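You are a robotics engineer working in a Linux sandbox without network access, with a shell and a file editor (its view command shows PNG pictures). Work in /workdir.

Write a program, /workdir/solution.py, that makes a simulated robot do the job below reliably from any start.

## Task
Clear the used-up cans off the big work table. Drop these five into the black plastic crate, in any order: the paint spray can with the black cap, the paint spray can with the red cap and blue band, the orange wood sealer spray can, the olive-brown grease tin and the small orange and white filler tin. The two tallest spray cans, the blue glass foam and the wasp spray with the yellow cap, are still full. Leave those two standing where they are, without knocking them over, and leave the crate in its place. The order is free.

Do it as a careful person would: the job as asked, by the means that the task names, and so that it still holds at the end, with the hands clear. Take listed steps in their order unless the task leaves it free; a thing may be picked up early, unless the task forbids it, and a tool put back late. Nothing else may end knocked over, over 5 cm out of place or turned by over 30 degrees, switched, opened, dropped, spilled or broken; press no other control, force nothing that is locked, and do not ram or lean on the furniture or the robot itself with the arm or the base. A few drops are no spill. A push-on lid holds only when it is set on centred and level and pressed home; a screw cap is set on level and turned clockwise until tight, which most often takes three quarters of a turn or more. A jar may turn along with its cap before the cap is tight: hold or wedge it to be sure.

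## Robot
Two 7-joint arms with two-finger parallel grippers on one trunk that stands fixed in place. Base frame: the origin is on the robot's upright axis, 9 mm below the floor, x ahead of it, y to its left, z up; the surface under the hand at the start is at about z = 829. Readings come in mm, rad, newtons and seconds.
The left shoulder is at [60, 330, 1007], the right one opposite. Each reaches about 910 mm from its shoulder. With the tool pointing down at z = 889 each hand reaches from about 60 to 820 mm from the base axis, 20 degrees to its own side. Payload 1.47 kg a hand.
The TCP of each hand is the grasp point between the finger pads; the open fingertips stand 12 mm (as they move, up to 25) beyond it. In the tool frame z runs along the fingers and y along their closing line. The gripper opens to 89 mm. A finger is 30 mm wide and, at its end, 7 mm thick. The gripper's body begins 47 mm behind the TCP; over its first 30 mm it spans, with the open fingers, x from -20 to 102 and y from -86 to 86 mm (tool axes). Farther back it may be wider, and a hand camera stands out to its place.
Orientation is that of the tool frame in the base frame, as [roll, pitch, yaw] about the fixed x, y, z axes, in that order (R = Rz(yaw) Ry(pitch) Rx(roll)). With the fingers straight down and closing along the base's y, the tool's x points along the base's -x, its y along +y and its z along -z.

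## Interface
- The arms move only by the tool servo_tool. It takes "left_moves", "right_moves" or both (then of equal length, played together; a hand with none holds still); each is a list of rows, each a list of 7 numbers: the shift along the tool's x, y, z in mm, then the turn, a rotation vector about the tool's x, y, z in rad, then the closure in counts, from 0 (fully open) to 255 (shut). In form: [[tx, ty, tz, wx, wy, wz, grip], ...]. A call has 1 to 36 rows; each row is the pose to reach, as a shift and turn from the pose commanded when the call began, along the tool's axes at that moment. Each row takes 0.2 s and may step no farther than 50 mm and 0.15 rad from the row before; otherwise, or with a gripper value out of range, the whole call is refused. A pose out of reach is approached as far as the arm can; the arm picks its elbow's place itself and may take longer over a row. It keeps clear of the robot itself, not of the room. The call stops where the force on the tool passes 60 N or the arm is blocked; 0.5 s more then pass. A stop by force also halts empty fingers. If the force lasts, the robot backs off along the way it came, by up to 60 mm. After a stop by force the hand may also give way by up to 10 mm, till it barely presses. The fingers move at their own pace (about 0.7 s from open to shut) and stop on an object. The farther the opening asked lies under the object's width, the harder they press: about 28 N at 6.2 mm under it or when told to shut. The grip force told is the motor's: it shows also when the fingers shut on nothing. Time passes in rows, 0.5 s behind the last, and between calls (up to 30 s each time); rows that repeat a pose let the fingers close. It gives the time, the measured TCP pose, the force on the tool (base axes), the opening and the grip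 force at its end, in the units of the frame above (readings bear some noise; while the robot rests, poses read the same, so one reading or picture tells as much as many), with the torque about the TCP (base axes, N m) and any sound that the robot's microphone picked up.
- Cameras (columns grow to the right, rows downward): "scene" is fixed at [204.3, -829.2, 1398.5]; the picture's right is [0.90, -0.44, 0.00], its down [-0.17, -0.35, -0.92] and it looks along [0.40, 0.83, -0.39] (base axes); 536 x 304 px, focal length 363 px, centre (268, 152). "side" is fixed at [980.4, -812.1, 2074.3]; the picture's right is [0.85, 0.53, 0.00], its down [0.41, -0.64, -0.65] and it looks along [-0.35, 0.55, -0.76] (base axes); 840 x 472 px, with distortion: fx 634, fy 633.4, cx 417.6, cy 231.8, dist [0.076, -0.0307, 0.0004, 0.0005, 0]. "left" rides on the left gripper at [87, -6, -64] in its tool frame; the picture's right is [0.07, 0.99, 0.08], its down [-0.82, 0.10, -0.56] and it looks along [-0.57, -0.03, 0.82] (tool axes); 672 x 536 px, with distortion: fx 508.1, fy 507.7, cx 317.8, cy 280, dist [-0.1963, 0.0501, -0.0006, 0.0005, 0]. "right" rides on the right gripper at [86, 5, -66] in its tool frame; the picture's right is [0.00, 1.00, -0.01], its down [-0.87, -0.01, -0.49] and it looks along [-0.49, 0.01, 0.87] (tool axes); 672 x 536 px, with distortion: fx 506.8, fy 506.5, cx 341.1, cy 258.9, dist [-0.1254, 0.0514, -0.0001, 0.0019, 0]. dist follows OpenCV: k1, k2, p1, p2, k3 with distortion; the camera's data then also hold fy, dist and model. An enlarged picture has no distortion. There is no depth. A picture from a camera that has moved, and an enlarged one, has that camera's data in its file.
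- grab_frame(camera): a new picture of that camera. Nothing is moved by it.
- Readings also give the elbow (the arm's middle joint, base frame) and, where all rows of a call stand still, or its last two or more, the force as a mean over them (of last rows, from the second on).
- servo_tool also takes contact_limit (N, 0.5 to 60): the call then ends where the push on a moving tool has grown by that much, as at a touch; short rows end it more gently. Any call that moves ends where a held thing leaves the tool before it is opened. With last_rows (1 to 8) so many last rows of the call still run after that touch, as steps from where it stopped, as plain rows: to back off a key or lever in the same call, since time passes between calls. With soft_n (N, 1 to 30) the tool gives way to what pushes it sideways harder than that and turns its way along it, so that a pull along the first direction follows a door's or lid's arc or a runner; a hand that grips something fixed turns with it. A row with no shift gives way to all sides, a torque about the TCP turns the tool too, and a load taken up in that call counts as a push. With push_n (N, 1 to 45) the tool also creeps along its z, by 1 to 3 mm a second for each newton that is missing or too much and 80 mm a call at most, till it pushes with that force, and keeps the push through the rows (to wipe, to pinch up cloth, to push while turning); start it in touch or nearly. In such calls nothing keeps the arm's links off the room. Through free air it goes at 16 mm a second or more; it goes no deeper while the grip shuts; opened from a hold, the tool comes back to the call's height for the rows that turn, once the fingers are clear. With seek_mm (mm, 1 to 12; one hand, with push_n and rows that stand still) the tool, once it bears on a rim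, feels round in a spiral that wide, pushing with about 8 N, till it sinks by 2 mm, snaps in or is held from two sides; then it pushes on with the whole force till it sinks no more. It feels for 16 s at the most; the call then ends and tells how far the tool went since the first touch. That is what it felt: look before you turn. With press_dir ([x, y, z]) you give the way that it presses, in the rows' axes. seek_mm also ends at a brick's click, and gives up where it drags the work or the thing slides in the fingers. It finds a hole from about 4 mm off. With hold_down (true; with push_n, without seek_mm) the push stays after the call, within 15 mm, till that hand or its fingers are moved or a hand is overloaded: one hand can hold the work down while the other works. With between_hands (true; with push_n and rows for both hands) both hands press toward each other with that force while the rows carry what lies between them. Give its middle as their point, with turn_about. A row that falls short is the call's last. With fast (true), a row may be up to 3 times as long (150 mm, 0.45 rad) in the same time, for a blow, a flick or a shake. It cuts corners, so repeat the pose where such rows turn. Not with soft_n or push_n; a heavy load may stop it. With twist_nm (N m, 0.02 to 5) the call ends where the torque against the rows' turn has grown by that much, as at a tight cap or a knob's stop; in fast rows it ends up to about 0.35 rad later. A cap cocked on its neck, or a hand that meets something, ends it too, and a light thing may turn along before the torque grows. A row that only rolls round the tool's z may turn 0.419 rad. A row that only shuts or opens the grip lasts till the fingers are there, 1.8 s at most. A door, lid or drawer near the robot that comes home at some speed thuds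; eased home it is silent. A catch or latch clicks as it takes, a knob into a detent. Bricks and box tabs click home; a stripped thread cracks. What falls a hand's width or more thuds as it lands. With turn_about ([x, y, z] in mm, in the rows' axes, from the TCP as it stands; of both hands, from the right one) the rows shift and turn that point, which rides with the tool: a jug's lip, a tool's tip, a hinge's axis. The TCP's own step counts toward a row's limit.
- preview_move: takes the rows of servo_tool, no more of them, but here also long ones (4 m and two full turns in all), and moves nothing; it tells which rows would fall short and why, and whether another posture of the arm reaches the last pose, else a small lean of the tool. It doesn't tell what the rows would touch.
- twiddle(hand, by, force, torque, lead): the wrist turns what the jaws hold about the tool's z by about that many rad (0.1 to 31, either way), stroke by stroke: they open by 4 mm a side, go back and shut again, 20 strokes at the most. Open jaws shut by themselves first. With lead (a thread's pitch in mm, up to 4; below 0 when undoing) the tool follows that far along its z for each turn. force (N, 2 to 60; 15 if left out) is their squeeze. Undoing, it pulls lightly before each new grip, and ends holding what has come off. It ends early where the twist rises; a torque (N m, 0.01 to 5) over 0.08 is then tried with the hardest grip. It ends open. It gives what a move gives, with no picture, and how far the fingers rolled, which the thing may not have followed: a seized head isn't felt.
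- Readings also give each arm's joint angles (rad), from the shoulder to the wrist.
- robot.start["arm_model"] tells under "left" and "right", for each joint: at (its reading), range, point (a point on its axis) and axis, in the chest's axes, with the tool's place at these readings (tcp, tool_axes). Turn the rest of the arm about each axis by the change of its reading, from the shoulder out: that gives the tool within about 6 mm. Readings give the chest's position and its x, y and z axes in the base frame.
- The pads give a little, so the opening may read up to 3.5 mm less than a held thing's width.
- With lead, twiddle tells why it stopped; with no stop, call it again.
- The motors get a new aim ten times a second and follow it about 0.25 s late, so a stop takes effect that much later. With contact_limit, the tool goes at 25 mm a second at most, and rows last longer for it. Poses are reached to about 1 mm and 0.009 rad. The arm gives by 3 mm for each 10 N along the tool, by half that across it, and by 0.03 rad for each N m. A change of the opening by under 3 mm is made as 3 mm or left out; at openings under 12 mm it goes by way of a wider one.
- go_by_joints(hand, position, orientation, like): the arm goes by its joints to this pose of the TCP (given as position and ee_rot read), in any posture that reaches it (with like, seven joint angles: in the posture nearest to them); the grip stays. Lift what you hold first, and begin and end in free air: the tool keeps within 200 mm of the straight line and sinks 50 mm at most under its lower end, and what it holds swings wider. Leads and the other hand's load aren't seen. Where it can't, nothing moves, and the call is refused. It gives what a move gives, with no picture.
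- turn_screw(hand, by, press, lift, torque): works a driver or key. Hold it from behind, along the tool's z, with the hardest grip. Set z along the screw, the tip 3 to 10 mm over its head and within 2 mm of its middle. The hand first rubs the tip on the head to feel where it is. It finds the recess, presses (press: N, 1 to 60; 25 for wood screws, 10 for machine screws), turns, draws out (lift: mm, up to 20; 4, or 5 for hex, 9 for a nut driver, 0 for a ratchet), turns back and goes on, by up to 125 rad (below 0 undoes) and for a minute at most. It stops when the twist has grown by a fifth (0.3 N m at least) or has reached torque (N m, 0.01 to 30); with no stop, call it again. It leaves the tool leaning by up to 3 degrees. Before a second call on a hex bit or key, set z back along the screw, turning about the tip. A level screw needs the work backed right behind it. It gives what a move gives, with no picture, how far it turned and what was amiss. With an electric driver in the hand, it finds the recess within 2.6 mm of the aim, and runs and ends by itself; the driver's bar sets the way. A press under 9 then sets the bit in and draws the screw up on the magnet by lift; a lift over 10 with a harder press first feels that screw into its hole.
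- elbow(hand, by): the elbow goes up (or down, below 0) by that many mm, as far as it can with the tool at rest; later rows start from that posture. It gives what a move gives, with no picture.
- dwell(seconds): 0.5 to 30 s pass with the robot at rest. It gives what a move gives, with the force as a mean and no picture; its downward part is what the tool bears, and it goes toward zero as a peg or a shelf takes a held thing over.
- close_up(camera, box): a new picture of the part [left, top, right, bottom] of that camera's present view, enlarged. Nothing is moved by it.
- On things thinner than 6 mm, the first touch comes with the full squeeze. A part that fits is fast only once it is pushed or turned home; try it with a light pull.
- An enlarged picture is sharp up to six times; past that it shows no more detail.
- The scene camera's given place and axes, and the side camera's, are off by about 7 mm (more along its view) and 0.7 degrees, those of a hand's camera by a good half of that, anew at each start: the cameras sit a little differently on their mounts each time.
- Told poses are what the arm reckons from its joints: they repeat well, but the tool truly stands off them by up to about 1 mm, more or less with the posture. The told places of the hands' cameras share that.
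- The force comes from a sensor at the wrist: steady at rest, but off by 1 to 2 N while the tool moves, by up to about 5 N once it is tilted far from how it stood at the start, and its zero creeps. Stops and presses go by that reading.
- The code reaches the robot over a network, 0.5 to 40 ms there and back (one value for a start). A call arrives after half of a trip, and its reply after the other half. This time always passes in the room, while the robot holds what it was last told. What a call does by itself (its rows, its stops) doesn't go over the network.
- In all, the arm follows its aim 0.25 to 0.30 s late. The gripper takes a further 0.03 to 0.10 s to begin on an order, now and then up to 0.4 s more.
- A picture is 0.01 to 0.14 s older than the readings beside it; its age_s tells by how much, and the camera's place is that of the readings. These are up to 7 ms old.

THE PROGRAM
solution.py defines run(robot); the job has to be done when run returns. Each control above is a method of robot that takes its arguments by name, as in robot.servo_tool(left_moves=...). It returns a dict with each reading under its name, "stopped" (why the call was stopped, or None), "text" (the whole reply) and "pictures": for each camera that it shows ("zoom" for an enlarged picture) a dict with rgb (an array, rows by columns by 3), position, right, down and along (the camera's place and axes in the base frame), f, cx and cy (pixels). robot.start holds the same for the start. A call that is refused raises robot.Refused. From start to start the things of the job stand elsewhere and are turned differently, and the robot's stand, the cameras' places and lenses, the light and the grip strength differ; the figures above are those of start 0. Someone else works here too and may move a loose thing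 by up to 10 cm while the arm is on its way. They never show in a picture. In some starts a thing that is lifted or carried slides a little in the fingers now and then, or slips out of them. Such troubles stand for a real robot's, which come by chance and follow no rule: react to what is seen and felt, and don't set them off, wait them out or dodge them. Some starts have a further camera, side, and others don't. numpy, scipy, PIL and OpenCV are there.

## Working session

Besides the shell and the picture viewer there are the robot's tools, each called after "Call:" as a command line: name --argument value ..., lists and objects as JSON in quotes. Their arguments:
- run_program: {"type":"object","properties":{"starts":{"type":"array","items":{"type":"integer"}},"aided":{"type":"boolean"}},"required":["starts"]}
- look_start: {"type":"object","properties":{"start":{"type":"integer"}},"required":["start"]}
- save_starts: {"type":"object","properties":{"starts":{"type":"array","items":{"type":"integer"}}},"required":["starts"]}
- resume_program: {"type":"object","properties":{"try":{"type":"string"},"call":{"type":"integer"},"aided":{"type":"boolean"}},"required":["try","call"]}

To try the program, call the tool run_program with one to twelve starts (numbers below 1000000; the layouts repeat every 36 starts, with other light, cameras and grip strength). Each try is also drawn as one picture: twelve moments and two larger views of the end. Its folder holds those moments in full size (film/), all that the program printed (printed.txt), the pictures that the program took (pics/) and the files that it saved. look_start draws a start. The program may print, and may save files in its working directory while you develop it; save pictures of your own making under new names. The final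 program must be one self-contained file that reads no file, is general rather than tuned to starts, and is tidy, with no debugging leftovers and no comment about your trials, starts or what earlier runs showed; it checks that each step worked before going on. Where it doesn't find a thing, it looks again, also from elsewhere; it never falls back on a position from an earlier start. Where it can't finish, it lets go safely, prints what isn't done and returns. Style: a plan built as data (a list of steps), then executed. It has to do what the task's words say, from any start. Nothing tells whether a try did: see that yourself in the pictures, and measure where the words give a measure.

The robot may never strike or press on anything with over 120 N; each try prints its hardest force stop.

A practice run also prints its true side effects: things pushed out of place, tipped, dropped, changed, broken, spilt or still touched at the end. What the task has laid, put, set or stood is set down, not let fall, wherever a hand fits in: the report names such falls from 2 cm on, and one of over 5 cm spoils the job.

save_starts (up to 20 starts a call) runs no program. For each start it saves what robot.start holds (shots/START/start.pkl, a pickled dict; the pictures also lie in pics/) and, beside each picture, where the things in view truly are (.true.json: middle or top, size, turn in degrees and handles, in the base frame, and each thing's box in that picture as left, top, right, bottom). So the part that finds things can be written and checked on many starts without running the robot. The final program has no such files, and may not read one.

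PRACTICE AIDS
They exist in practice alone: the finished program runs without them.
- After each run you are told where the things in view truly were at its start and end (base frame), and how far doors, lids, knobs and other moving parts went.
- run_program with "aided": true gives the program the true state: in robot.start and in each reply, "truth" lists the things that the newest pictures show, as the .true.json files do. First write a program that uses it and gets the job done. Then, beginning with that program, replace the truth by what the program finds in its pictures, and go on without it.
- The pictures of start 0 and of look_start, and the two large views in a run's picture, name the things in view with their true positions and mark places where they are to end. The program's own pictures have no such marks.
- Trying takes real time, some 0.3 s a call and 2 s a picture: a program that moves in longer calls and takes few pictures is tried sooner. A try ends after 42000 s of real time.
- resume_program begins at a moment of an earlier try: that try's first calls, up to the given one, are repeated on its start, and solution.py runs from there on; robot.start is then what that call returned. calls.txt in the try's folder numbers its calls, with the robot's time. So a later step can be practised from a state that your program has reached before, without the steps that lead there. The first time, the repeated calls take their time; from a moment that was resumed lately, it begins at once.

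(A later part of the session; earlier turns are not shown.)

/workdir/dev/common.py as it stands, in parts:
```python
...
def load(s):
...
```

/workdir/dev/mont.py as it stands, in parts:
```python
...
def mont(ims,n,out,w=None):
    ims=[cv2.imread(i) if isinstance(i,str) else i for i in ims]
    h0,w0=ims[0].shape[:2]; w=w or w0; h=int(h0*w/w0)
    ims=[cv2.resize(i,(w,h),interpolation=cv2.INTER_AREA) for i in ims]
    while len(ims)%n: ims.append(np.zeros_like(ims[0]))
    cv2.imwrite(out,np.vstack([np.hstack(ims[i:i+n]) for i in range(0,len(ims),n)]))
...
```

Call:
run_program --starts '[0,1]'

```text
start 0: the program ran to its end; ended at 303 s after 157 calls; force stops 0; side effects: none; picture: runs/012_start0/film.png
truly, at the start (base frame, mm): black paint can middle [500.0, 424.0, 911.0], turned -78.0 degrees; scrap crate middle [863.0, 17.0, 910.0], turned -81.0 degrees; red paint can middle [436.0, -312.0, 920.0], turned -59.0 degrees; wood sealer can middle [512.0, 212.0, 918.0], turned -173.0 degrees; grease tin middle [376.0, 314.0, 904.0], turned 51.0 degrees; filler tin middle [465.0, -47.0, 894.0], turned -12.0 degrees; glass foam can middle [515.0, 111.0, 949.0], turned 56.0 degrees; wasp spray can middle [606.0, -237.0, 947.0], turned 111.0 degrees; spray can cap middle [515.0, 111.0, 1063.0], turned 56.0 degrees; spray can cap middle [512.0, 212.0, 1000.0], turned -173.0 degrees; spray can cap middle [436.0, -312.0, 1005.0], turned -59.0 degrees; spray can cap middle [606.0, -237.0, 1058.0], turned 111.0 degrees; spray can cap middle [500.0, 424.0, 986.0], turned -78.0 degrees
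truly, at the end (base frame, mm): black paint can middle [895.0, 54.0, 871.0], turned 9.0 degrees; scrap crate middle [863.0, 18.0, 910.0], turned -81.0 degrees; red paint can middle [953.0, 77.0, 871.0], turned 9.0 degrees; wood sealer can middle [832.0, 60.0, 871.0], turned 9.0 degrees; grease tin middle [849.0, -72.0, 915.0], turned -25.0 degrees; filler tin middle [770.0, 59.0, 871.0], turned -172.0 degrees; glass foam can middle [515.0, 111.0, 949.0], turned 56.0 degrees; wasp spray can middle [606.0, -237.0, 947.0], turned 111.0 degrees
truly, parts that move: left screw slides from 0 (shut) to 22 (open) mm: 0 at the start, 0 to 0 on the way, 0 at the end; right screw slides from 0 (shut) to 22 (open) mm: 0 at the start, 0 to 0 on the way, 0 at the end; nail slides from 0 (shut) to 22 (open) mm: 0 at the start, 0 to 0 on the way, 0 at the end
  [14] .39 .51 .49 .49 .48 .50 .47 .44 
red r 0.3/10.0 f185   [23] red m0.40 t91 d189 
bla l 0.3/8.1 f140   [32] bla m0.40 t89 d89 
woo l 0.4/9.0 f121   [41] woo m0.45 t89 d23 bla m0.30 t89 
gre r 0.5/6.4 f80U   [50] gre m0.41 t0 d5 
fil r 0.4/6.8 f65U Could not carry the filler tin: stopped in row 6 (right hand): the held thing left the tool; the commanded pose is now the measured one
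  [57] fil m0.44 t90 d153 OUT 
fil l 2.0/9.5 f161   [66] fil m0.38 t92 d8 
Done: the five used-up cans are in the crate and the two full ones stand.

start 1: the program ran to its end; ended at 316 s after 164 calls; force stops 0; side effects: none; picture: runs/012_start1/film.png
truly, at the start (base frame, mm): black paint can middle [417.0, 370.0, 912.0], turned -45.0 degrees; scrap crate middle [832.0, 78.0, 904.0], turned 105.0 degrees; red paint can middle [518.0, -370.0, 923.0], turned 152.0 degrees; wood sealer can middle [563.0, 96.0, 920.0], turned 61.0 degrees; grease tin middle [376.0, 212.0, 897.0], turned 143.0 degrees; filler tin middle [389.0, -123.0, 887.0], turned 180.0 degrees; glass foam can middle [555.0, 253.0, 954.0], turned 5.0 degrees; wasp spray can middle [683.0, -218.0, 952.0], turned -99.0 degrees; spray can cap middle [555.0, 253.0, 1078.0], turned 5.0 degrees; spray can cap middle [518.0, -370.0, 1015.0], turned 152.0 degrees; spray can cap middle [417.0, 370.0, 994.0], turned -45.0 degrees; spray can cap middle [683.0, -218.0, 1073.0], turned -99.0 degrees; spray can cap middle [563.0, 96.0, 1010.0], turned 61.0 degrees
truly, at the end (base frame, mm): black paint can middle [838.0, 153.0, 868.0], turned -165.0 degrees; scrap crate middle [831.0, 80.0, 904.0], turned 105.0 degrees; red paint can middle [924.0, 94.0, 867.0], turned 16.0 degrees; wood sealer can middle [738.0, 74.0, 868.0], turned -165.0 degrees; grease tin middle [837.0, -8.0, 909.0], turned -142.0 degrees; filler tin middle [776.0, -57.0, 899.0], turned 96.0 degrees; glass foam can middle [555.0, 253.0, 954.0], turned 5.0 degrees; wasp spray can middle [683.0, -218.0, 952.0], turned -99.0 degrees; spray can cap middle [555.0, 253.0, 1078.0], turned 5.0 degrees
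truly, parts that move: left screw slides from 0 (shut) to 22 (open) mm: 0 at the start, 0 to 0 on the way, 0 at the end; right screw slides from 0 (shut) to 22 (open) mm: 0 at the start, 0 to 0 on the way, 0 at the end; nail slides from 0 (shut) to 22 (open) mm: 0 at the start, 0 to 0 on the way, 0 at the end
  [14] .42 .54 .52 .51 .49 .50 .47 .46 
red r 0.3/10.2 f184   [23] red m0.42 t90 d166 
bla l 0.3/9.4 f68   [32] bla m0.33 t91 d21 
woo l 2.3/8.4 f160   [41] woo m0.30 t91 d19 ['black paint can']
  [55] bla m0.31 t90 
gre l 0.3/5.2 f35U   [64] gre m0.43 t0 d1 
fil r 0.3/6.7 f80U   [73] fil m0.36 t0 d3 
Done: the five used-up cans are in the crate and the two full ones stand.
```

View /workdir/runs/012_start0/film.png

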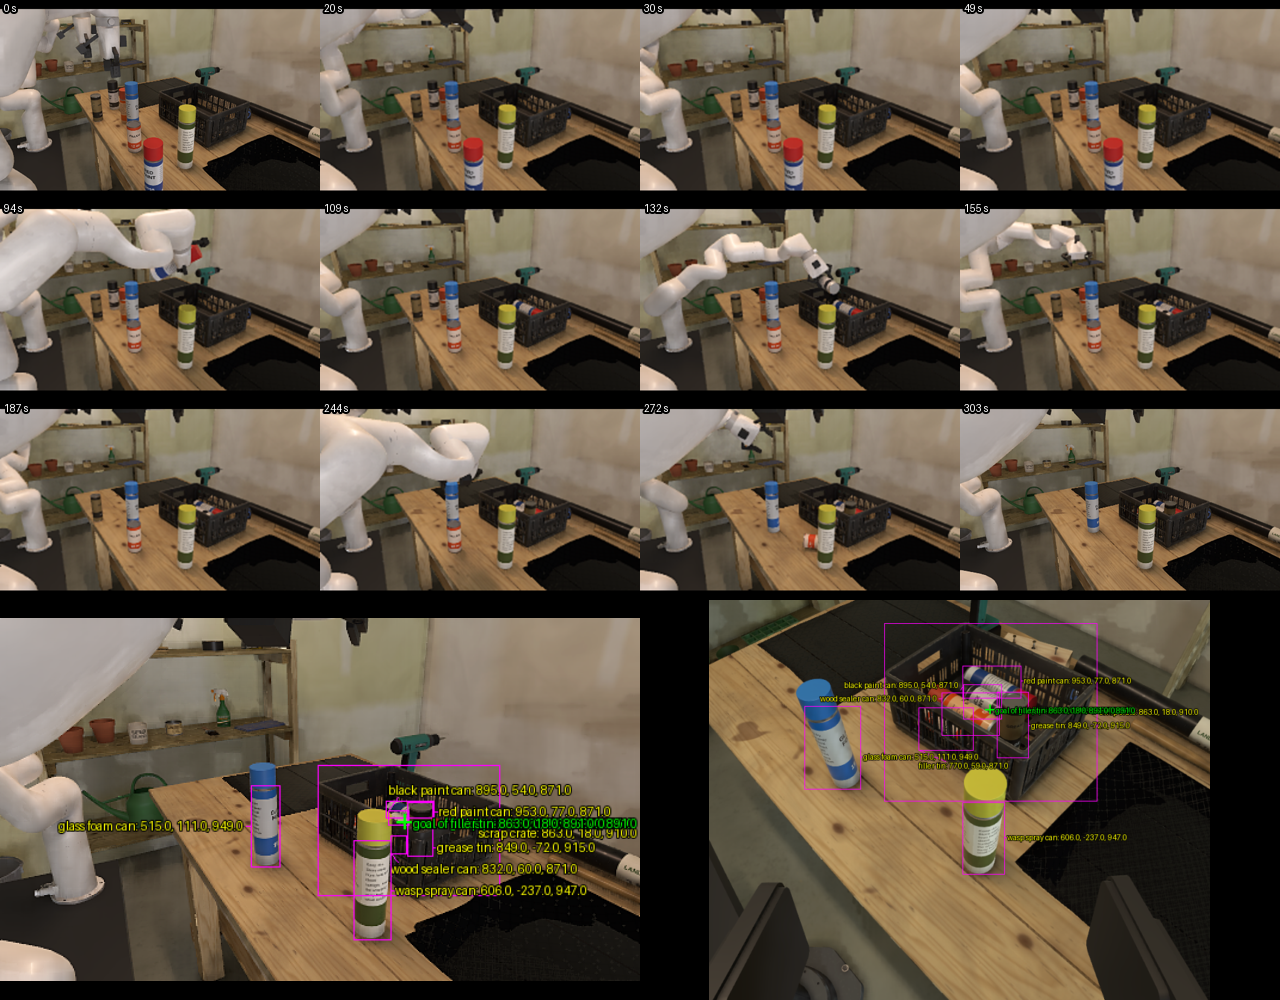

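Call:
run_program --starts '[2,3,4,8,9,10,11,12]'

```text
start 2: the program ran to its end; ended at 285 s after 139 calls; force stops 0; side effects: none; picture: runs/013_start2/film.png
truly, at the start (base frame, mm): black paint can middle [521.0, 447.0, 903.0], turned -104.0 degrees; scrap crate middle [850.0, 52.0, 896.0], turned -85.0 degrees; red paint can middle [444.0, -296.0, 913.0], turned -98.0 degrees; wood sealer can middle [461.0, 49.0, 911.0], turned 122.0 degrees; grease tin middle [473.0, 186.0, 892.0], turned 61.0 degrees; filler tin middle [656.0, -34.0, 882.0], turned -5.0 degrees; glass foam can middle [578.0, 92.0, 943.0], turned -70.0 degrees; wasp spray can middle [555.0, -188.0, 941.0], turned 62.0 degrees; spray can cap middle [461.0, 49.0, 996.0], turned 122.0 degrees; spray can cap middle [578.0, 92.0, 1062.0], turned -70.0 degrees; spray can cap middle [555.0, -188.0, 1057.0], turned 62.0 degrees; spray can cap middle [444.0, -296.0, 1002.0], turned -98.0 degrees; spray can cap middle [521.0, 447.0, 981.0], turned -104.0 degrees
truly, at the end (base frame, mm): black paint can middle [775.0, 75.0, 860.0], turned 4.0 degrees; scrap crate middle [850.0, 52.0, 896.0], turned -85.0 degrees; red paint can middle [935.0, 97.0, 860.0], turned -177.0 degrees; wood sealer can middle [867.0, -87.0, 860.0], turned 95.0 degrees; grease tin middle [842.0, 132.0, 903.0], turned 112.0 degrees; filler tin middle [867.0, 2.0, 893.0], turned -19.0 degrees; glass foam can middle [578.0, 92.0, 943.0], turned -70.0 degrees; wasp spray can middle [555.0, -188.0, 941.0], turned 62.0 degrees
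truly, parts that move: right screw slides from 0 (shut) to 22 (open) mm: 0 at the start, 0 to 0 on the way, 0 at the end; nail slides from 0 (shut) to 22 (open) mm: 0 at the start, 0 to 0 on the way, 0 at the end; left screw slides from 0 (shut) to 22 (open) mm: 0 at the start, 0 to 0 on the way, 0 at the end; teal drill trigger slides from 0 (shut) to 8 (open) mm: -0 at the start, -0 to -0 on the way, -0 at the end
  [14] .39 .51 .51 .48 .48 .46 .46 .38 
bla l 0.3/8.3 f160   [23] bla m0.40 t89 d25 
red l 0.7/9.7 f101   [32] red m0.40 t87 d65 
woo r 0.5/11.1 f163   [41] woo m0.37 t87 d46 
gre l 0.3/6.1 f65U   [50] gre m0.39 t0 d16 
fil r 1.9/6.6 f100U   [59] fil m0.42 t0 d25 bla m0.30 t92 
Done: the five used-up cans are in the crate and the two full ones stand.

start 3: the simulator could not run this start; take another

start 4: the program ran to its end; ended at 524 s after 251 calls; force stops 0; side effects: spray can/cap was pushed out of place; spray can/cap came off; picture: runs/013_start4/film.png
truly, at the start (base frame, mm): black paint can middle [570.0, 38.0, 912.0], turned 49.0 degrees; scrap crate middle [862.0, -200.0, 911.0], turned -97.0 degrees; red paint can middle [397.0, -503.0, 923.0], turned 39.0 degrees; wood sealer can middle [429.0, -234.0, 920.0], turned 83.0 degrees; grease tin middle [652.0, -147.0, 901.0], turned 38.0 degrees; filler tin middle [372.0, -360.0, 891.0], turned 78.0 degrees; glass foam can middle [625.0, 225.0, 953.0], turned 106.0 degrees; wasp spray can middle [470.0, -331.0, 950.0], turned 166.0 degrees; spray can cap middle [470.0, -331.0, 1067.0], turned 166.0 degrees; spray can cap middle [429.0, -234.0, 1006.0], turned 83.0 degrees; spray can cap middle [397.0, -503.0, 1011.0], turned 39.0 degrees; spray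 can cap middle [625.0, 225.0, 1072.0], turned 106.0 degrees
truly, at the end (base frame, mm): black paint can middle [900.0, -206.0, 870.0], turned 173.0 degrees; scrap crate middle [863.0, -201.0, 911.0], turned -97.0 degrees; red paint can middle [960.0, -244.0, 870.0], turned -7.0 degrees; wood sealer can middle [847.0, -107.0, 870.0], turned 138.0 degrees; grease tin middle [831.0, -322.0, 866.0], turned -119.0 degrees; filler tin middle [803.0, -61.0, 944.0], turned 49.0 degrees; glass foam can middle [625.0, 225.0, 953.0], turned 106.0 degrees; wasp spray can middle [470.0, -331.0, 950.0], turned 165.0 degrees; spray can cap middle [470.0, -331.0, 1067.0], turned 165.0 degrees
truly, parts that move: nail slides from 0 (shut) to 22 (open) mm: 0 at the start, 0 to 0 on the way, 0 at the end; right screw slides from 0 (shut) to 22 (open) mm: 0 at the start, 0 to 0 on the way, 0 at the end; left screw slides from 0 (shut) to 22 (open) mm: 0 at the start, 0 to 0 on the way, 0 at the end
  [14] .36 .51 .50 .48 .48 .45 .46 .49 
red r 0.2/8.2 f50   [23] red m0.46 t91 d28 
woo l 0.5/10.5 f186   [32] red m0.42 t88 ['wood sealer can']
  [46] ['wood sealer can']
  [60] ['wood sealer can']
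bla r 0.6/5.8 f5   [69] bla m0.35 t90 d39 ['wood sealer can']
fil r 0.3/6.5 f65U   [78] fil m0.31 t47 d56 ['wood sealer can']
gre r 0.7/7.0 f50U Could not lift the grease tin: stopped in row 6 (right hand): the held thing left the tool; the commanded pose is now the measured one
  [85] gre m0.46 t0 d175 OUT fil m0.31 t47 ['wood sealer can']
gre r 0.7/3.9 f50U Could not lift the grease tin: stopped in row 8 (right hand): the held thing left the tool; the commanded pose is now the measured one
  [92] gre m0.46 t0 d170 OUT fil m0.31 t47 ['wood sealer can']
gre r 0.8/4.0 f50U Could not lift the grease tin: stopped in row 7 (right hand): the held thing left the tool; the commanded pose is now the measured one
  [99] gre m0.47 t0 d171 OUT fil m0.31 t48 ['wood sealer can']
gre r 0.8/3.9 f50U   [108] fil m0.31 t47 gre m0.28 t90 d164 ['wood sealer can']
Not done: the wood sealer can was not found

start 8: the simulator could not run this start; take another

start 9: the program ran to its end; ended at 396 s after 209 calls; force stops 0; side effects: spray can/cap was pushed out of place; spray can/cap came off; picture: runs/013_start9/film.png
truly, at the start (base frame, mm): black paint can middle [476.0, 9.0, 907.0], turned 174.0 degrees; scrap crate middle [864.0, -106.0, 900.0], turned -91.0 degrees; red paint can middle [433.0, -379.0, 917.0], turned -66.0 degrees; wood sealer can middle [611.0, -183.0, 915.0], turned 110.0 degrees; grease tin middle [536.0, -73.0, 895.0], turned 100.0 degrees; filler tin middle [505.0, -261.0, 885.0], turned 30.0 degrees; glass foam can middle [570.0, 61.0, 948.0], turned -91.0 degrees; wasp spray can middle [566.0, -407.0, 945.0], turned 47.0 degrees; spray can cap middle [433.0, -379.0, 1007.0], turned -66.0 degrees; spray can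 cap middle [476.0, 9.0, 987.0], turned 174.0 degrees; spray can cap middle [570.0, 61.0, 1069.0], turned -91.0 degrees; spray can cap middle [566.0, -407.0, 1063.0], turned 47.0 degrees; spray can cap middle [611.0, -183.0, 1002.0], turned 110.0 degrees
truly, at the end (base frame, mm): black paint can middle [475.0, 8.0, 907.0], turned 178.0 degrees; scrap crate middle [865.0, -107.0, 900.0], turned -90.0 degrees; red paint can middle [919.0, -122.0, 864.0], turned 23.0 degrees; wood sealer can middle [770.0, -97.0, 864.0], turned 0.0 degrees; grease tin middle [831.0, -99.0, 906.0], turned 26.0 degrees; filler tin middle [871.0, -198.0, 862.0], turned -150.0 degrees; glass foam can middle [570.0, 61.0, 948.0], turned -91.0 degrees; wasp spray can middle [566.0, -407.0, 945.0], turned 47.0 degrees; spray can cap middle [566.0, -407.0, 1063.0], turned 47.0 degrees
truly, parts that move: left screw slides from 0 (shut) to 22 (open) mm: 0 at the start, 0 to 0 on the way, 0 at the end; right screw slides from 0 (shut) to 22 (open) mm: 0 at the start, 0 to 0 on the way, 0 at the end; nail slides from 0 (shut) to 22 (open) mm: 0 at the start, 0 to 0 on the way, 0 at the end
  [14] .41 .53 .50 .49 .49 .50 .45 .43 
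red r 0.3/9.2 f161 Could not lift the red paint can: stopped in row 9 (right hand): the held thing left the tool; the commanded pose is now the measured one
  [21] red m0.52 t91 d394 OUT 
red r 0.6/7.8 f38   [30] red m0.43 t89 d19 
bla r 1.0/11.1 f140   [39] ['black paint can']
  [53] ['black paint can']
  [67] ['black paint can']
fil r 0.4/5.0 f65U   [76] fil m0.42 t92 d66 red m0.41 t89 ['black paint can']
woo r 0.5/9.9 f161   [85] fil m0.43 t90 red m0.42 t89 woo m0.34 t90 d10 ['black paint can']
gre r 0.3/5.6 f80U   [94] gre m0.31 t0 d2 ['black paint can']
Not done: the black paint can was not found

start 10: the program ran to its end; ended at 415 s after 197 calls; force stops 0; side effects: none; picture: runs/013_start10/film.png
truly, at the start (base frame, mm): black paint can middle [565.0, 17.0, 918.0], turned -124.0 degrees; scrap crate middle [836.0, -87.0, 905.0], turned -89.0 degrees; red paint can middle [418.0, -603.0, 929.0], turned -132.0 degrees; wood sealer can middle [478.0, -150.0, 926.0], turned 170.0 degrees; grease tin middle [475.0, -47.0, 901.0], turned -78.0 degrees; filler tin middle [506.0, -251.0, 891.0], turned -176.0 degrees; glass foam can middle [530.0, 117.0, 961.0], turned -14.0 degrees; wasp spray can middle [420.0, -406.0, 958.0], turned 84.0 degrees; spray can cap middle [530.0, 117.0, 1088.0], turned -14.0 degrees; spray can cap middle [420.0, -406.0, 1082.0], turned 84.0 degrees; spray can cap middle [478.0, -150.0, 1018.0], turned 170.0 degrees; spray can cap middle [565.0, 17.0, 1002.0], turned -124.0 degrees
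truly, at the end (base frame, mm): black paint can middle [821.0, -57.0, 871.0], turned -180.0 degrees; scrap crate middle [842.0, -86.0, 905.0], turned -91.0 degrees; red paint can middle [921.0, -67.0, 871.0], turned -8.0 degrees; wood sealer can middle [753.0, -68.0, 871.0], turned 180.0 degrees; grease tin middle [866.0, -219.0, 912.0], turned -146.0 degrees; filler tin middle [901.0, -2.0, 930.0], turned -172.0 degrees; glass foam can middle [530.0, 117.0, 961.0], turned -14.0 degrees; wasp spray can middle [420.0, -406.0, 958.0], turned 84.0 degrees; spray can cap middle [420.0, -406.0, 1082.0], turned 84.0 degrees
truly, parts that move: nail slides from 0 (shut) to 22 (open) mm: 0 at the start, 0 to 0 on the way, 0 at the end; right screw slides from 0 (shut) to 22 (open) mm: 0 at the start, 0 to 0 on the way, 0 at the end; left screw slides from 0 (shut) to 22 (open) mm: 0 at the start, 0 to 0 on the way, 0 at the end
  [14] .41 .51 .50 .47 .44 .43 .43 .40 
red r 0.2/7.5 f36   [23] red m0.31 t90 d4 
woo r 2.1/9.4 f141   [32] woo m0.38 t90 d48 red m0.30 t88 
gre r 0.3/6.2 f65U   [41] gre m0.35 t0 d2 
bla r 0.4/11.9 f100   [50] woo m0.27 t79 ['red paint can', 'black paint can']
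  [64] ['red paint can', 'black paint can']
  [78] ['red paint can', 'black paint can']
fil r 0.5/4.7 f50U   [87] fil m0.27 t80 d66 ['red paint can', 'black paint can']
Not done: the red paint can was not found; the black paint can was not found

start 11: the program ran to its end; ended at 280 s after 136 calls; force stops 0; side effects: none; picture: runs/013_start11/film.png
truly, at the start (base frame, mm): black paint can middle [436.0, 340.0, 904.0], turned -90.0 degrees; scrap crate middle [830.0, -31.0, 907.0], turned -87.0 degrees; red paint can middle [467.0, -455.0, 914.0], turned 47.0 degrees; wood sealer can middle [464.0, 67.0, 911.0], turned 2.0 degrees; grease tin middle [483.0, -42.0, 899.0], turned 34.0 degrees; filler tin middle [451.0, -182.0, 889.0], turned -18.0 degrees; glass foam can middle [601.0, 153.0, 942.0], turned 167.0 degrees; wasp spray can middle [633.0, -166.0, 939.0], turned 112.0 degrees; spray can cap middle [464.0, 67.0, 991.0], turned 2.0 degrees; spray can cap middle [601.0, 153.0, 1052.0], turned 167.0 degrees; spray can cap middle [436.0, 340.0, 977.0], turned -90.0 degrees; spray can cap middle [633.0, -166.0, 1048.0], turned 112.0 degrees; spray can cap middle [467.0, -455.0, 996.0], turned 47.0 degrees
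truly, at the end (base frame, mm): black paint can middle [799.0, -120.0, 866.0], turned -121.0 degrees; scrap crate middle [830.0, -31.0, 907.0], turned -87.0 degrees; red paint can middle [878.0, 20.0, 866.0], turned 44.0 degrees; wood sealer can middle [763.0, 25.0, 866.0], turned -158.0 degrees; grease tin middle [859.0, -52.0, 911.0], turned -41.0 degrees; filler tin middle [913.0, -135.0, 866.0], turned -157.0 degrees; glass foam can middle [601.0, 153.0, 942.0], turned 167.0 degrees; wasp spray can middle [633.0, -166.0, 939.0], turned 112.0 degrees
truly, parts that move: nail slides from 0 (shut) to 22 (open) mm: 0 at the start, 0 to 0 on the way, 0 at the end; right screw slides from 0 (shut) to 22 (open) mm: 0 at the start, 0 to 0 on the way, 0 at the end; left screw slides from 0 (shut) to 22 (open) mm: 0 at the start, 0 to 0 on the way, 0 at the end
  [14] .38 .52 .51 .49 .48 .46 .44 .46 
red r 0.3/9.1 f160   [23] red m0.38 t92 d125 
bla r 0.7/9.0 f101   [32] red m0.37 t89 bla m0.37 t87 d23 
woo l 0.4/13.6 f140   [41] woo m0.46 t91 d22 red m0.44 t89 bla m0.30 t88 
fil r 0.3/9.2 f100U   [50] woo m0.37 t90 fil m0.34 t90 d82 
gre r 0.3/8.4 f80U   [59] gre m0.36 t0 d15 fil m0.31 t90 
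Done: the five used-up cans are in the crate and the two full ones stand.

start 12: the program ran to its end; ended at 283 s after 139 calls; force stops 0; side effects: none; picture: runs/013_start12/film.png
truly, at the start (base frame, mm): black paint can middle [496.0, 295.0, 903.0], turned 53.0 degrees; scrap crate middle [847.0, 14.0, 901.0], turned -83.0 degrees; red paint can middle [535.0, -475.0, 913.0], turned -65.0 degrees; wood sealer can middle [629.0, 6.0, 910.0], turned -68.0 degrees; grease tin middle [490.0, -37.0, 897.0], turned -66.0 degrees; filler tin middle [478.0, -211.0, 887.0], turned 162.0 degrees; glass foam can middle [389.0, 146.0, 941.0], turned -112.0 degrees; wasp spray can middle [581.0, -131.0, 939.0], turned 0.0 degrees; spray can cap middle [389.0, 146.0, 1052.0], turned -112.0 degrees; spray can cap middle [581.0, -131.0, 1048.0], turned 0.0 degrees; spray can cap middle [535.0, -475.0, 996.0], turned -65.0 degrees; spray can cap middle [496.0, 295.0, 977.0], turned 53.0 degrees; spray can cap middle [629.0, 6.0, 991.0], turned -68.0 degrees
truly, at the end (base frame, mm): black paint can middle [803.0, -6.0, 863.0], turned 12.0 degrees; scrap crate middle [849.0, 15.0, 901.0], turned -83.0 degrees; red paint can middle [870.0, -28.0, 864.0], turned 12.0 degrees; wood sealer can middle [932.0, 10.0, 864.0], turned 7.0 degrees; grease tin middle [772.0, 138.0, 908.0], turned -79.0 degrees; filler tin middle [871.0, 133.0, 864.0], turned 123.0 degrees; glass foam can middle [389.0, 146.0, 941.0], turned -112.0 degrees; wasp spray can middle [581.0, -131.0, 939.0], turned 0.0 degrees; spray can cap middle [389.0, 146.0, 1052.0], turned -112.0 degrees
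truly, parts that move: nail slides from 0 (shut) to 22 (open) mm: 0 at the start, 0 to 0 on the way, 0 at the end; right screw slides from 0 (shut) to 22 (open) mm: 0 at the start, 0 to 0 on the way, 0 at the end; left screw slides from 0 (shut) to 22 (open) mm: 0 at the start, 0 to 0 on the way, 0 at the end; teal drill trigger slides from 0 (shut) to 8 (open) mm: -0 at the start, -0 to -0 on the way, -0 at the end
  [14] .39 .51 .50 .50 .48 .46 .46 .39 
red r 0.3/9.3 f141   [23] red m0.41 t89 d87 
bla l 0.3/7.4 f141   [32] bla m0.40 t88 d27 red m0.37 t90 
fil l 0.6/6.2 f80U   [41] fil m0.48 t92 d20 
gre l 1.1/6.3 f80U   [50] gre m0.44 t0 d20 
woo r 1.9/13.1 f140   [59] fil m0.44 t91 red m0.34 t88 woo m0.39 t90 d121 
Done: the five used-up cans are in the crate and the two full ones stand.
```

```bash
cd /workdir; ls runs | grep 013; ls runs/013_start3 runs/013_start8 2>&1 | head; df -h /workdir | tail -1; du -sh runs; cd dev; cat > vr.py <<'E'
import sys
from rec import *; from mont import mont
out=[]
for a in sys.argv[3:]:
    run,idx=a.split(':'); am,R=pickle.load(open(glob.glob(f'../runs/{run}/rec.pkl')[0],'rb'))
    for i in map(int,idx.split(',')):
        r=R[i]; im=cv2.imdecode(r['pic']['rgb'],1)[...,::-1].copy(); im=(255*(im/255.)**.75).astype(np.uint8); cv2.putText(im,f"{run} {i} {r['tag']} {r['readings']['time_s']}",(5,20),0,.6,(0,255,0),2); out.append(im)
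mont(out,int(sys.argv[1]),'v.png',int(sys.argv[2]))
E
python3 vr.py 4 500 013_start4:25,27,28,29 013_start9:32,34,35,36 013_start10:38,45,46,47; sed -n 70,92p ../runs/013_start9/calls.txt | cut -c1-160
```

```text
013_start10
013_start11
013_start12
013_start2
013_start3
013_start4
013_start8
013_start9
runs/013_start3:
pics
printed.txt
rec.pkl
solution.py

runs/013_start8:
pics
printed.txt
rec.pkl
/dev/vda        252G  2.7G   79G   4% /
1.1G	runs
70 144.0 s servo_tool
71 144.0 s grab_frame
72 144.1 s grab_frame
73 146.4 s servo_tool
74 146.5 s grab_frame
75 146.5 s grab_frame
76 148.5 s servo_tool
77 150.3 s servo_tool
78 153.2 s servo_tool
79 158.7 s servo_tool
80 158.7 s grab_frame
81 161.0 s servo_tool
82 161.0 s grab_frame
83 162.3 s servo_tool
84 163.5 s servo_tool
85 167.9 s servo_tool
86 167.9 s grab_frame
87 170.7 s servo_tool
88 170.7 s grab_frame
89 170.8 s grab_frame
90 175.2 s servo_tool
91 175.2 s grab_frame
92 177.5 s servo_tool
```

View /workdir/dev/v.png

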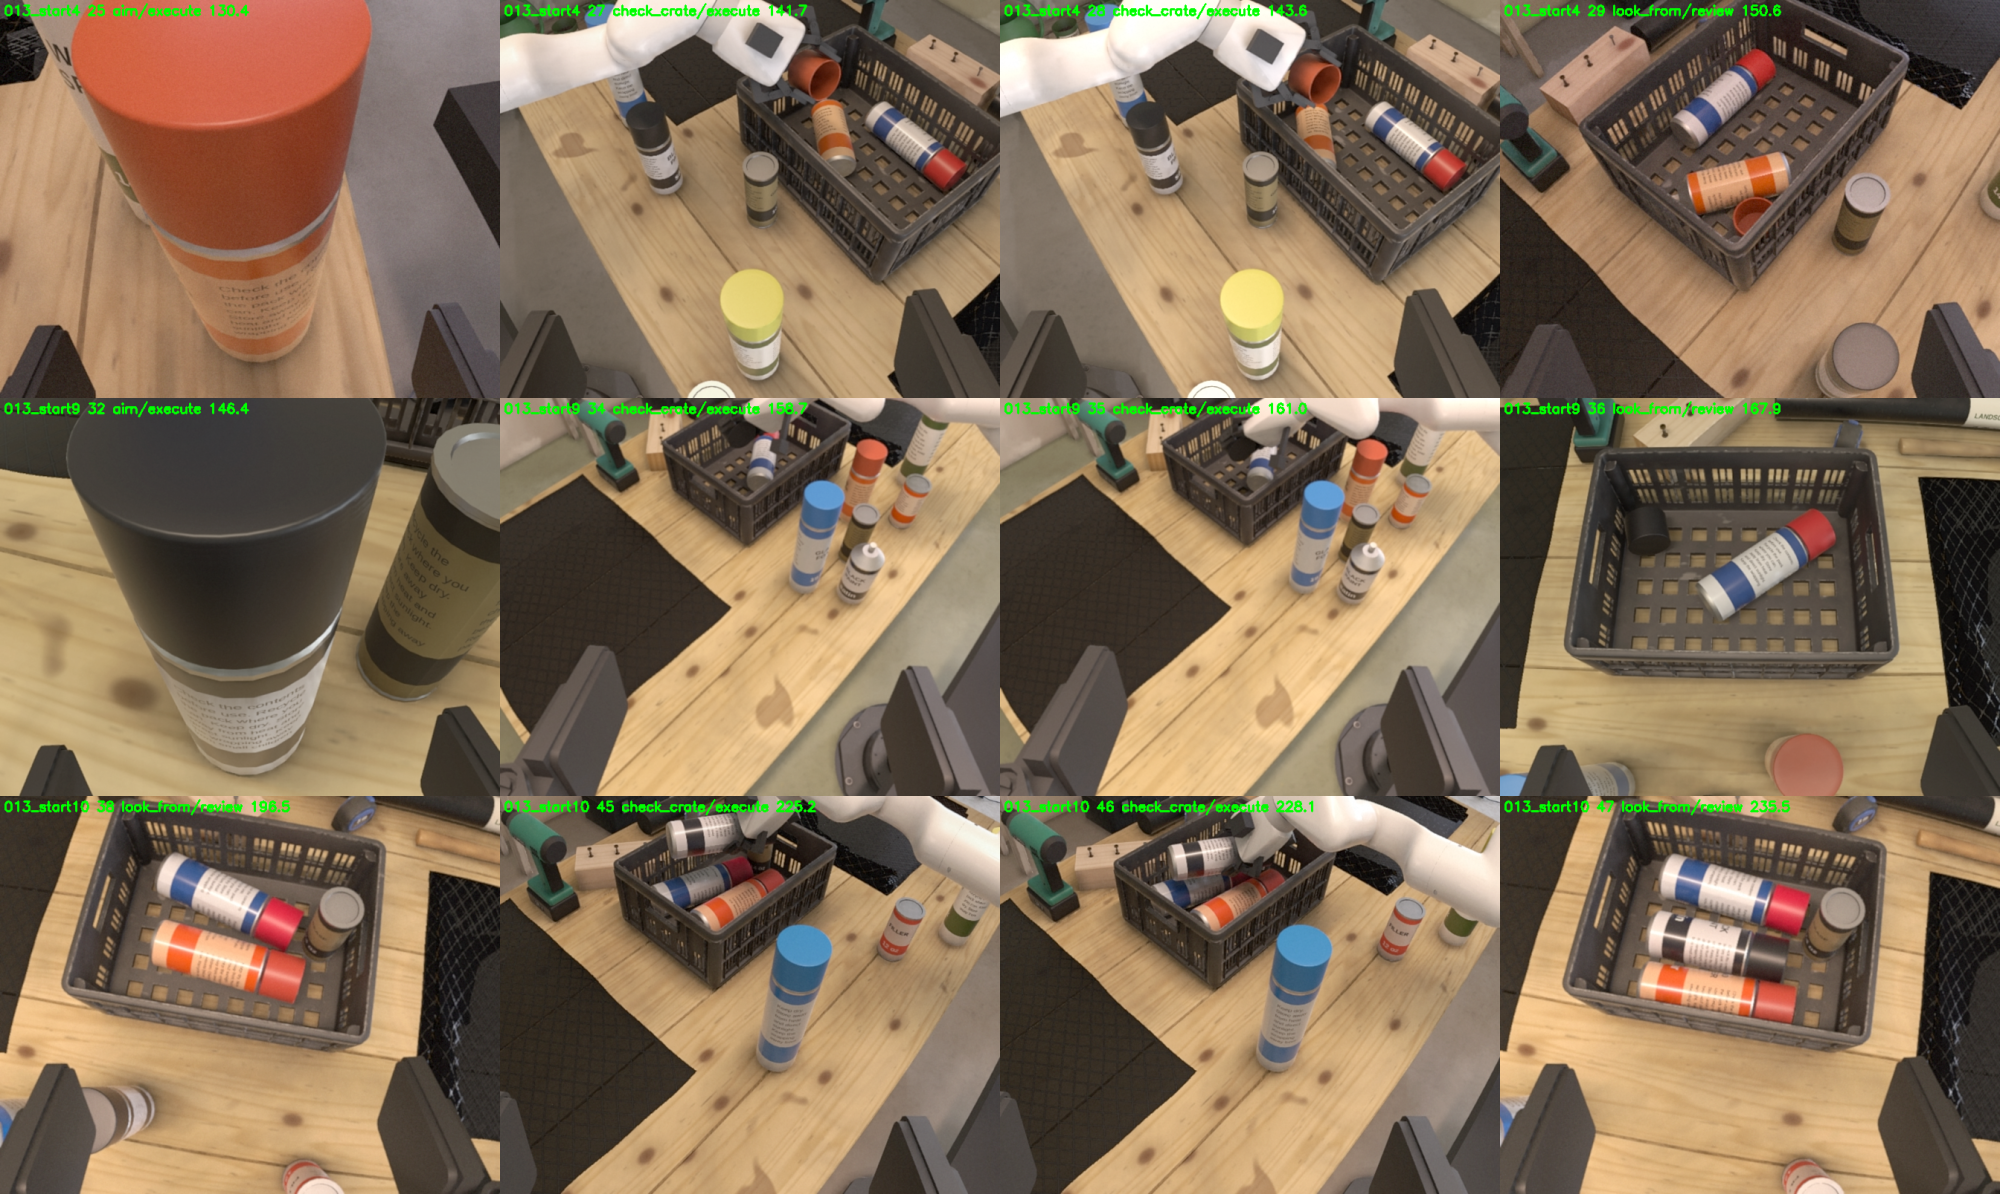

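```bash
cd /workdir; cat runs/013_start3/printed.txt runs/013_start8/printed.txt | cut -c1-200; ls runs/013_start3/pics | wc -l;  ls runs/013_start8/pics | wc -l; sed -n 55,66p runs/013_start4/calls.txt; cd dev; python3 -c "
from rec import *
for run in ('013_start4','013_start9'):
  am,R=pickle.load(open(f'../runs/{run}/rec.pkl','rb'))
  for i,r in enumerate(R[:40]):
    if r['tag'][:3] in('che','aim'):
        h='left' if r['hand']=='right' else 'right'; x=r['readings']
        if x[h+'_position'][2]<1380: print(i,r['tag'][:3],h,x[h+'_position'],x[h+'_ee_rot'],x[h+'_finger_gap'],x[h+'_finger_force'],x[h+'_ft_force'],x[h+'_moment'],x.get('sound'))
"
```

```text
  [14] .39 .48 .48 .47 .47 .48 .50 .42 
red r 0.3/5.9 f20   [23] red m0.47 t92 d13 
bla r 0.7/10.5 f68   [32] red m0.45 t90 bla m0.38 t89 d33 
woo r 1.5/10.9 f80   [41] woo m0.45 t91 d11 red m0.41 t91 
gre r 0.4/5.1 f80U Could not lift the grease tin: stopped in row 10 (right hand): the held thing left the tool; the commanded pose is now the measured one
  [48] gre m0.43 t89 d422 OUT 
fil r 0.6/7.2 f100U Could not lift the filler tin: stopped in row 7 (right hand): the held thing left the tool; the commanded pose is now the measured one
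  [55] fil m0.41 t91 d341 OUT 
gre r 0.7/10.6 f81   [64] gre m0.44 t87 d21 woo m0.35 t90 
Not done: the filler tin is not in the crate
  [14] .40 .49 .46 .45 .47 .42 .39 .38 
bla l 0.3/5.8 f20   [23] ['black paint can']
  [37] bla m0.44 t89 d28 
red r 0.3/9.2 f53   [46] red m0.41 t89 d36 
woo r 0.5/7.8 f160 Could not lift the wood sealer can: stopped in row 9 (right hand): the held thing left the tool; the commanded pose is now the measured one
  [53] woo m0.41 t90 d266 OUT gre m0.40 t88 
gre l 0.4/7.0 f161   [62] gre m0.33 t91 d18 
fil r 0.5/4.6 f65U   [71] fil m0.43 t0 d1 
Not done: the wood sealer can is not in the crate
136
150
55 115.2 s grab_frame
56 127.9 s servo_tool
57 127.9 s grab_frame
58 128.0 s grab_frame
59 130.4 s servo_tool
60 130.4 s grab_frame
61 130.5 s grab_frame
62 132.4 s servo_tool
63 133.6 s servo_tool
64 135.3 s servo_tool
65 138.5 s servo_tool
66 141.7 s servo_tool
15 aim right [365.8, -560.1, 1164.3] [-3.126, -1.105, 1.087] 88.8 0.0 [-0.1, -0.7, -0.6] [0.16, -0.01, 0.03] None
17 aim right [366.7, -562.2, 978.7] [3.135, -1.096, 1.1] 88.8 0.0 [-0.1, -0.9, -0.6] [0.18, 0.0, 0.07] None
18 che right [843.8, -220.7, 992.8] [-2.876, 0.461, -2.093] 64.1 27.6 [0.2, -1.1, -4.9] [0.04, 0.12, 0.11] None
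19 che right [845.7, -222.7, 925.7] [-2.871, 0.454, -2.091] 64.1 27.9 [-0.1, -0.6, -4.3] [-0.05, 0.12, 0.07] None
24 aim left [438.3, -167.6, 1162.9] [-3.141, -1.1, -1.73] 88.8 0.0 [-0.2, 2.0, 0.4] [-0.07, 0.0, 0.05] None
26 aim left [438.3, -166.8, 974.2] [-3.142, -1.096, -1.721] 88.8 0.0 [-0.4, 2.1, 0.4] [-0.05, -0.01, 0.05] None
27 che left [769.2, -140.2, 1085.7] [2.278, 0.557, 1.094] 63.6 24.8 [1.7, 0.9, -0.4] [-0.04, 0.1, -0.28] None
28 che left [768.3, -142.1, 1078.7] [2.272, 0.537, 1.091] 63.6 24.6 [1.9, 0.6, -0.1] [-0.01, 0.14, -0.27] None
15 aim right [417.2, -443.8, 1161.3] [-3.14, -1.107, 1.332] 88.8 0.0 [-0.1, 0.4, -0.2] [-0.01, 0.01, -0.01] None
17 aim right [418.0, -446.3, 973.8] [3.134, -1.098, 1.33] 88.8 0.1 [0.0, 0.4, -0.1] [-0.03, 0.01, -0.01] None
22 aim right [382.4, -239.4, 1162.1] [2.827, 0.009, 1.654] 88.8 0.1 [-0.1, -0.1, 0.1] [0.02, -0.01, 0.01] None
24 aim right [382.2, -239.4, 917.7] [2.831, 0.019, 1.653] 88.8 0.0 [0.4, -0.3, -0.1] [0.04, 0.05, 0.02] None
25 che right [863.3, -161.9, 995.3] [-2.653, -0.419, -0.531] 64.4 27.6 [-0.2, 0.2, -2.5] [-0.03, -0.05, -0.01] None
26 che right [863.2, -160.6, 939.7] [-2.653, -0.419, -0.529] 64.4 27.3 [-0.3, 0.0, -2.5] [0.0, -0.06, 0.01] None
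31 aim right [415.4, -14.9, 1159.9] [3.136, -1.098, 0.377] 88.8 0.1 [0.1, 0.1, 0.0] [0.0, 0.01, -0.02] None
33 aim right [415.1, -15.3, 954.4] [3.133, -1.1, 0.37] 88.8 0.1 [0.1, -0.2, 0.2] [0.01, 0.03, 0.03] None
34 che right [841.5, -13.8, 1046.0] [2.348, 0.34, 2.548] 64.0 24.4 [-0.8, -0.3, -0.1] [0.02, -0.08, -0.03] None
35 che right [842.3, -14.7, 1008.7] [2.351, 0.344, 2.541] 64.0 24.3 [-0.1, -0.1, 0.2] [0.01, 0.01, 0.02] None
```

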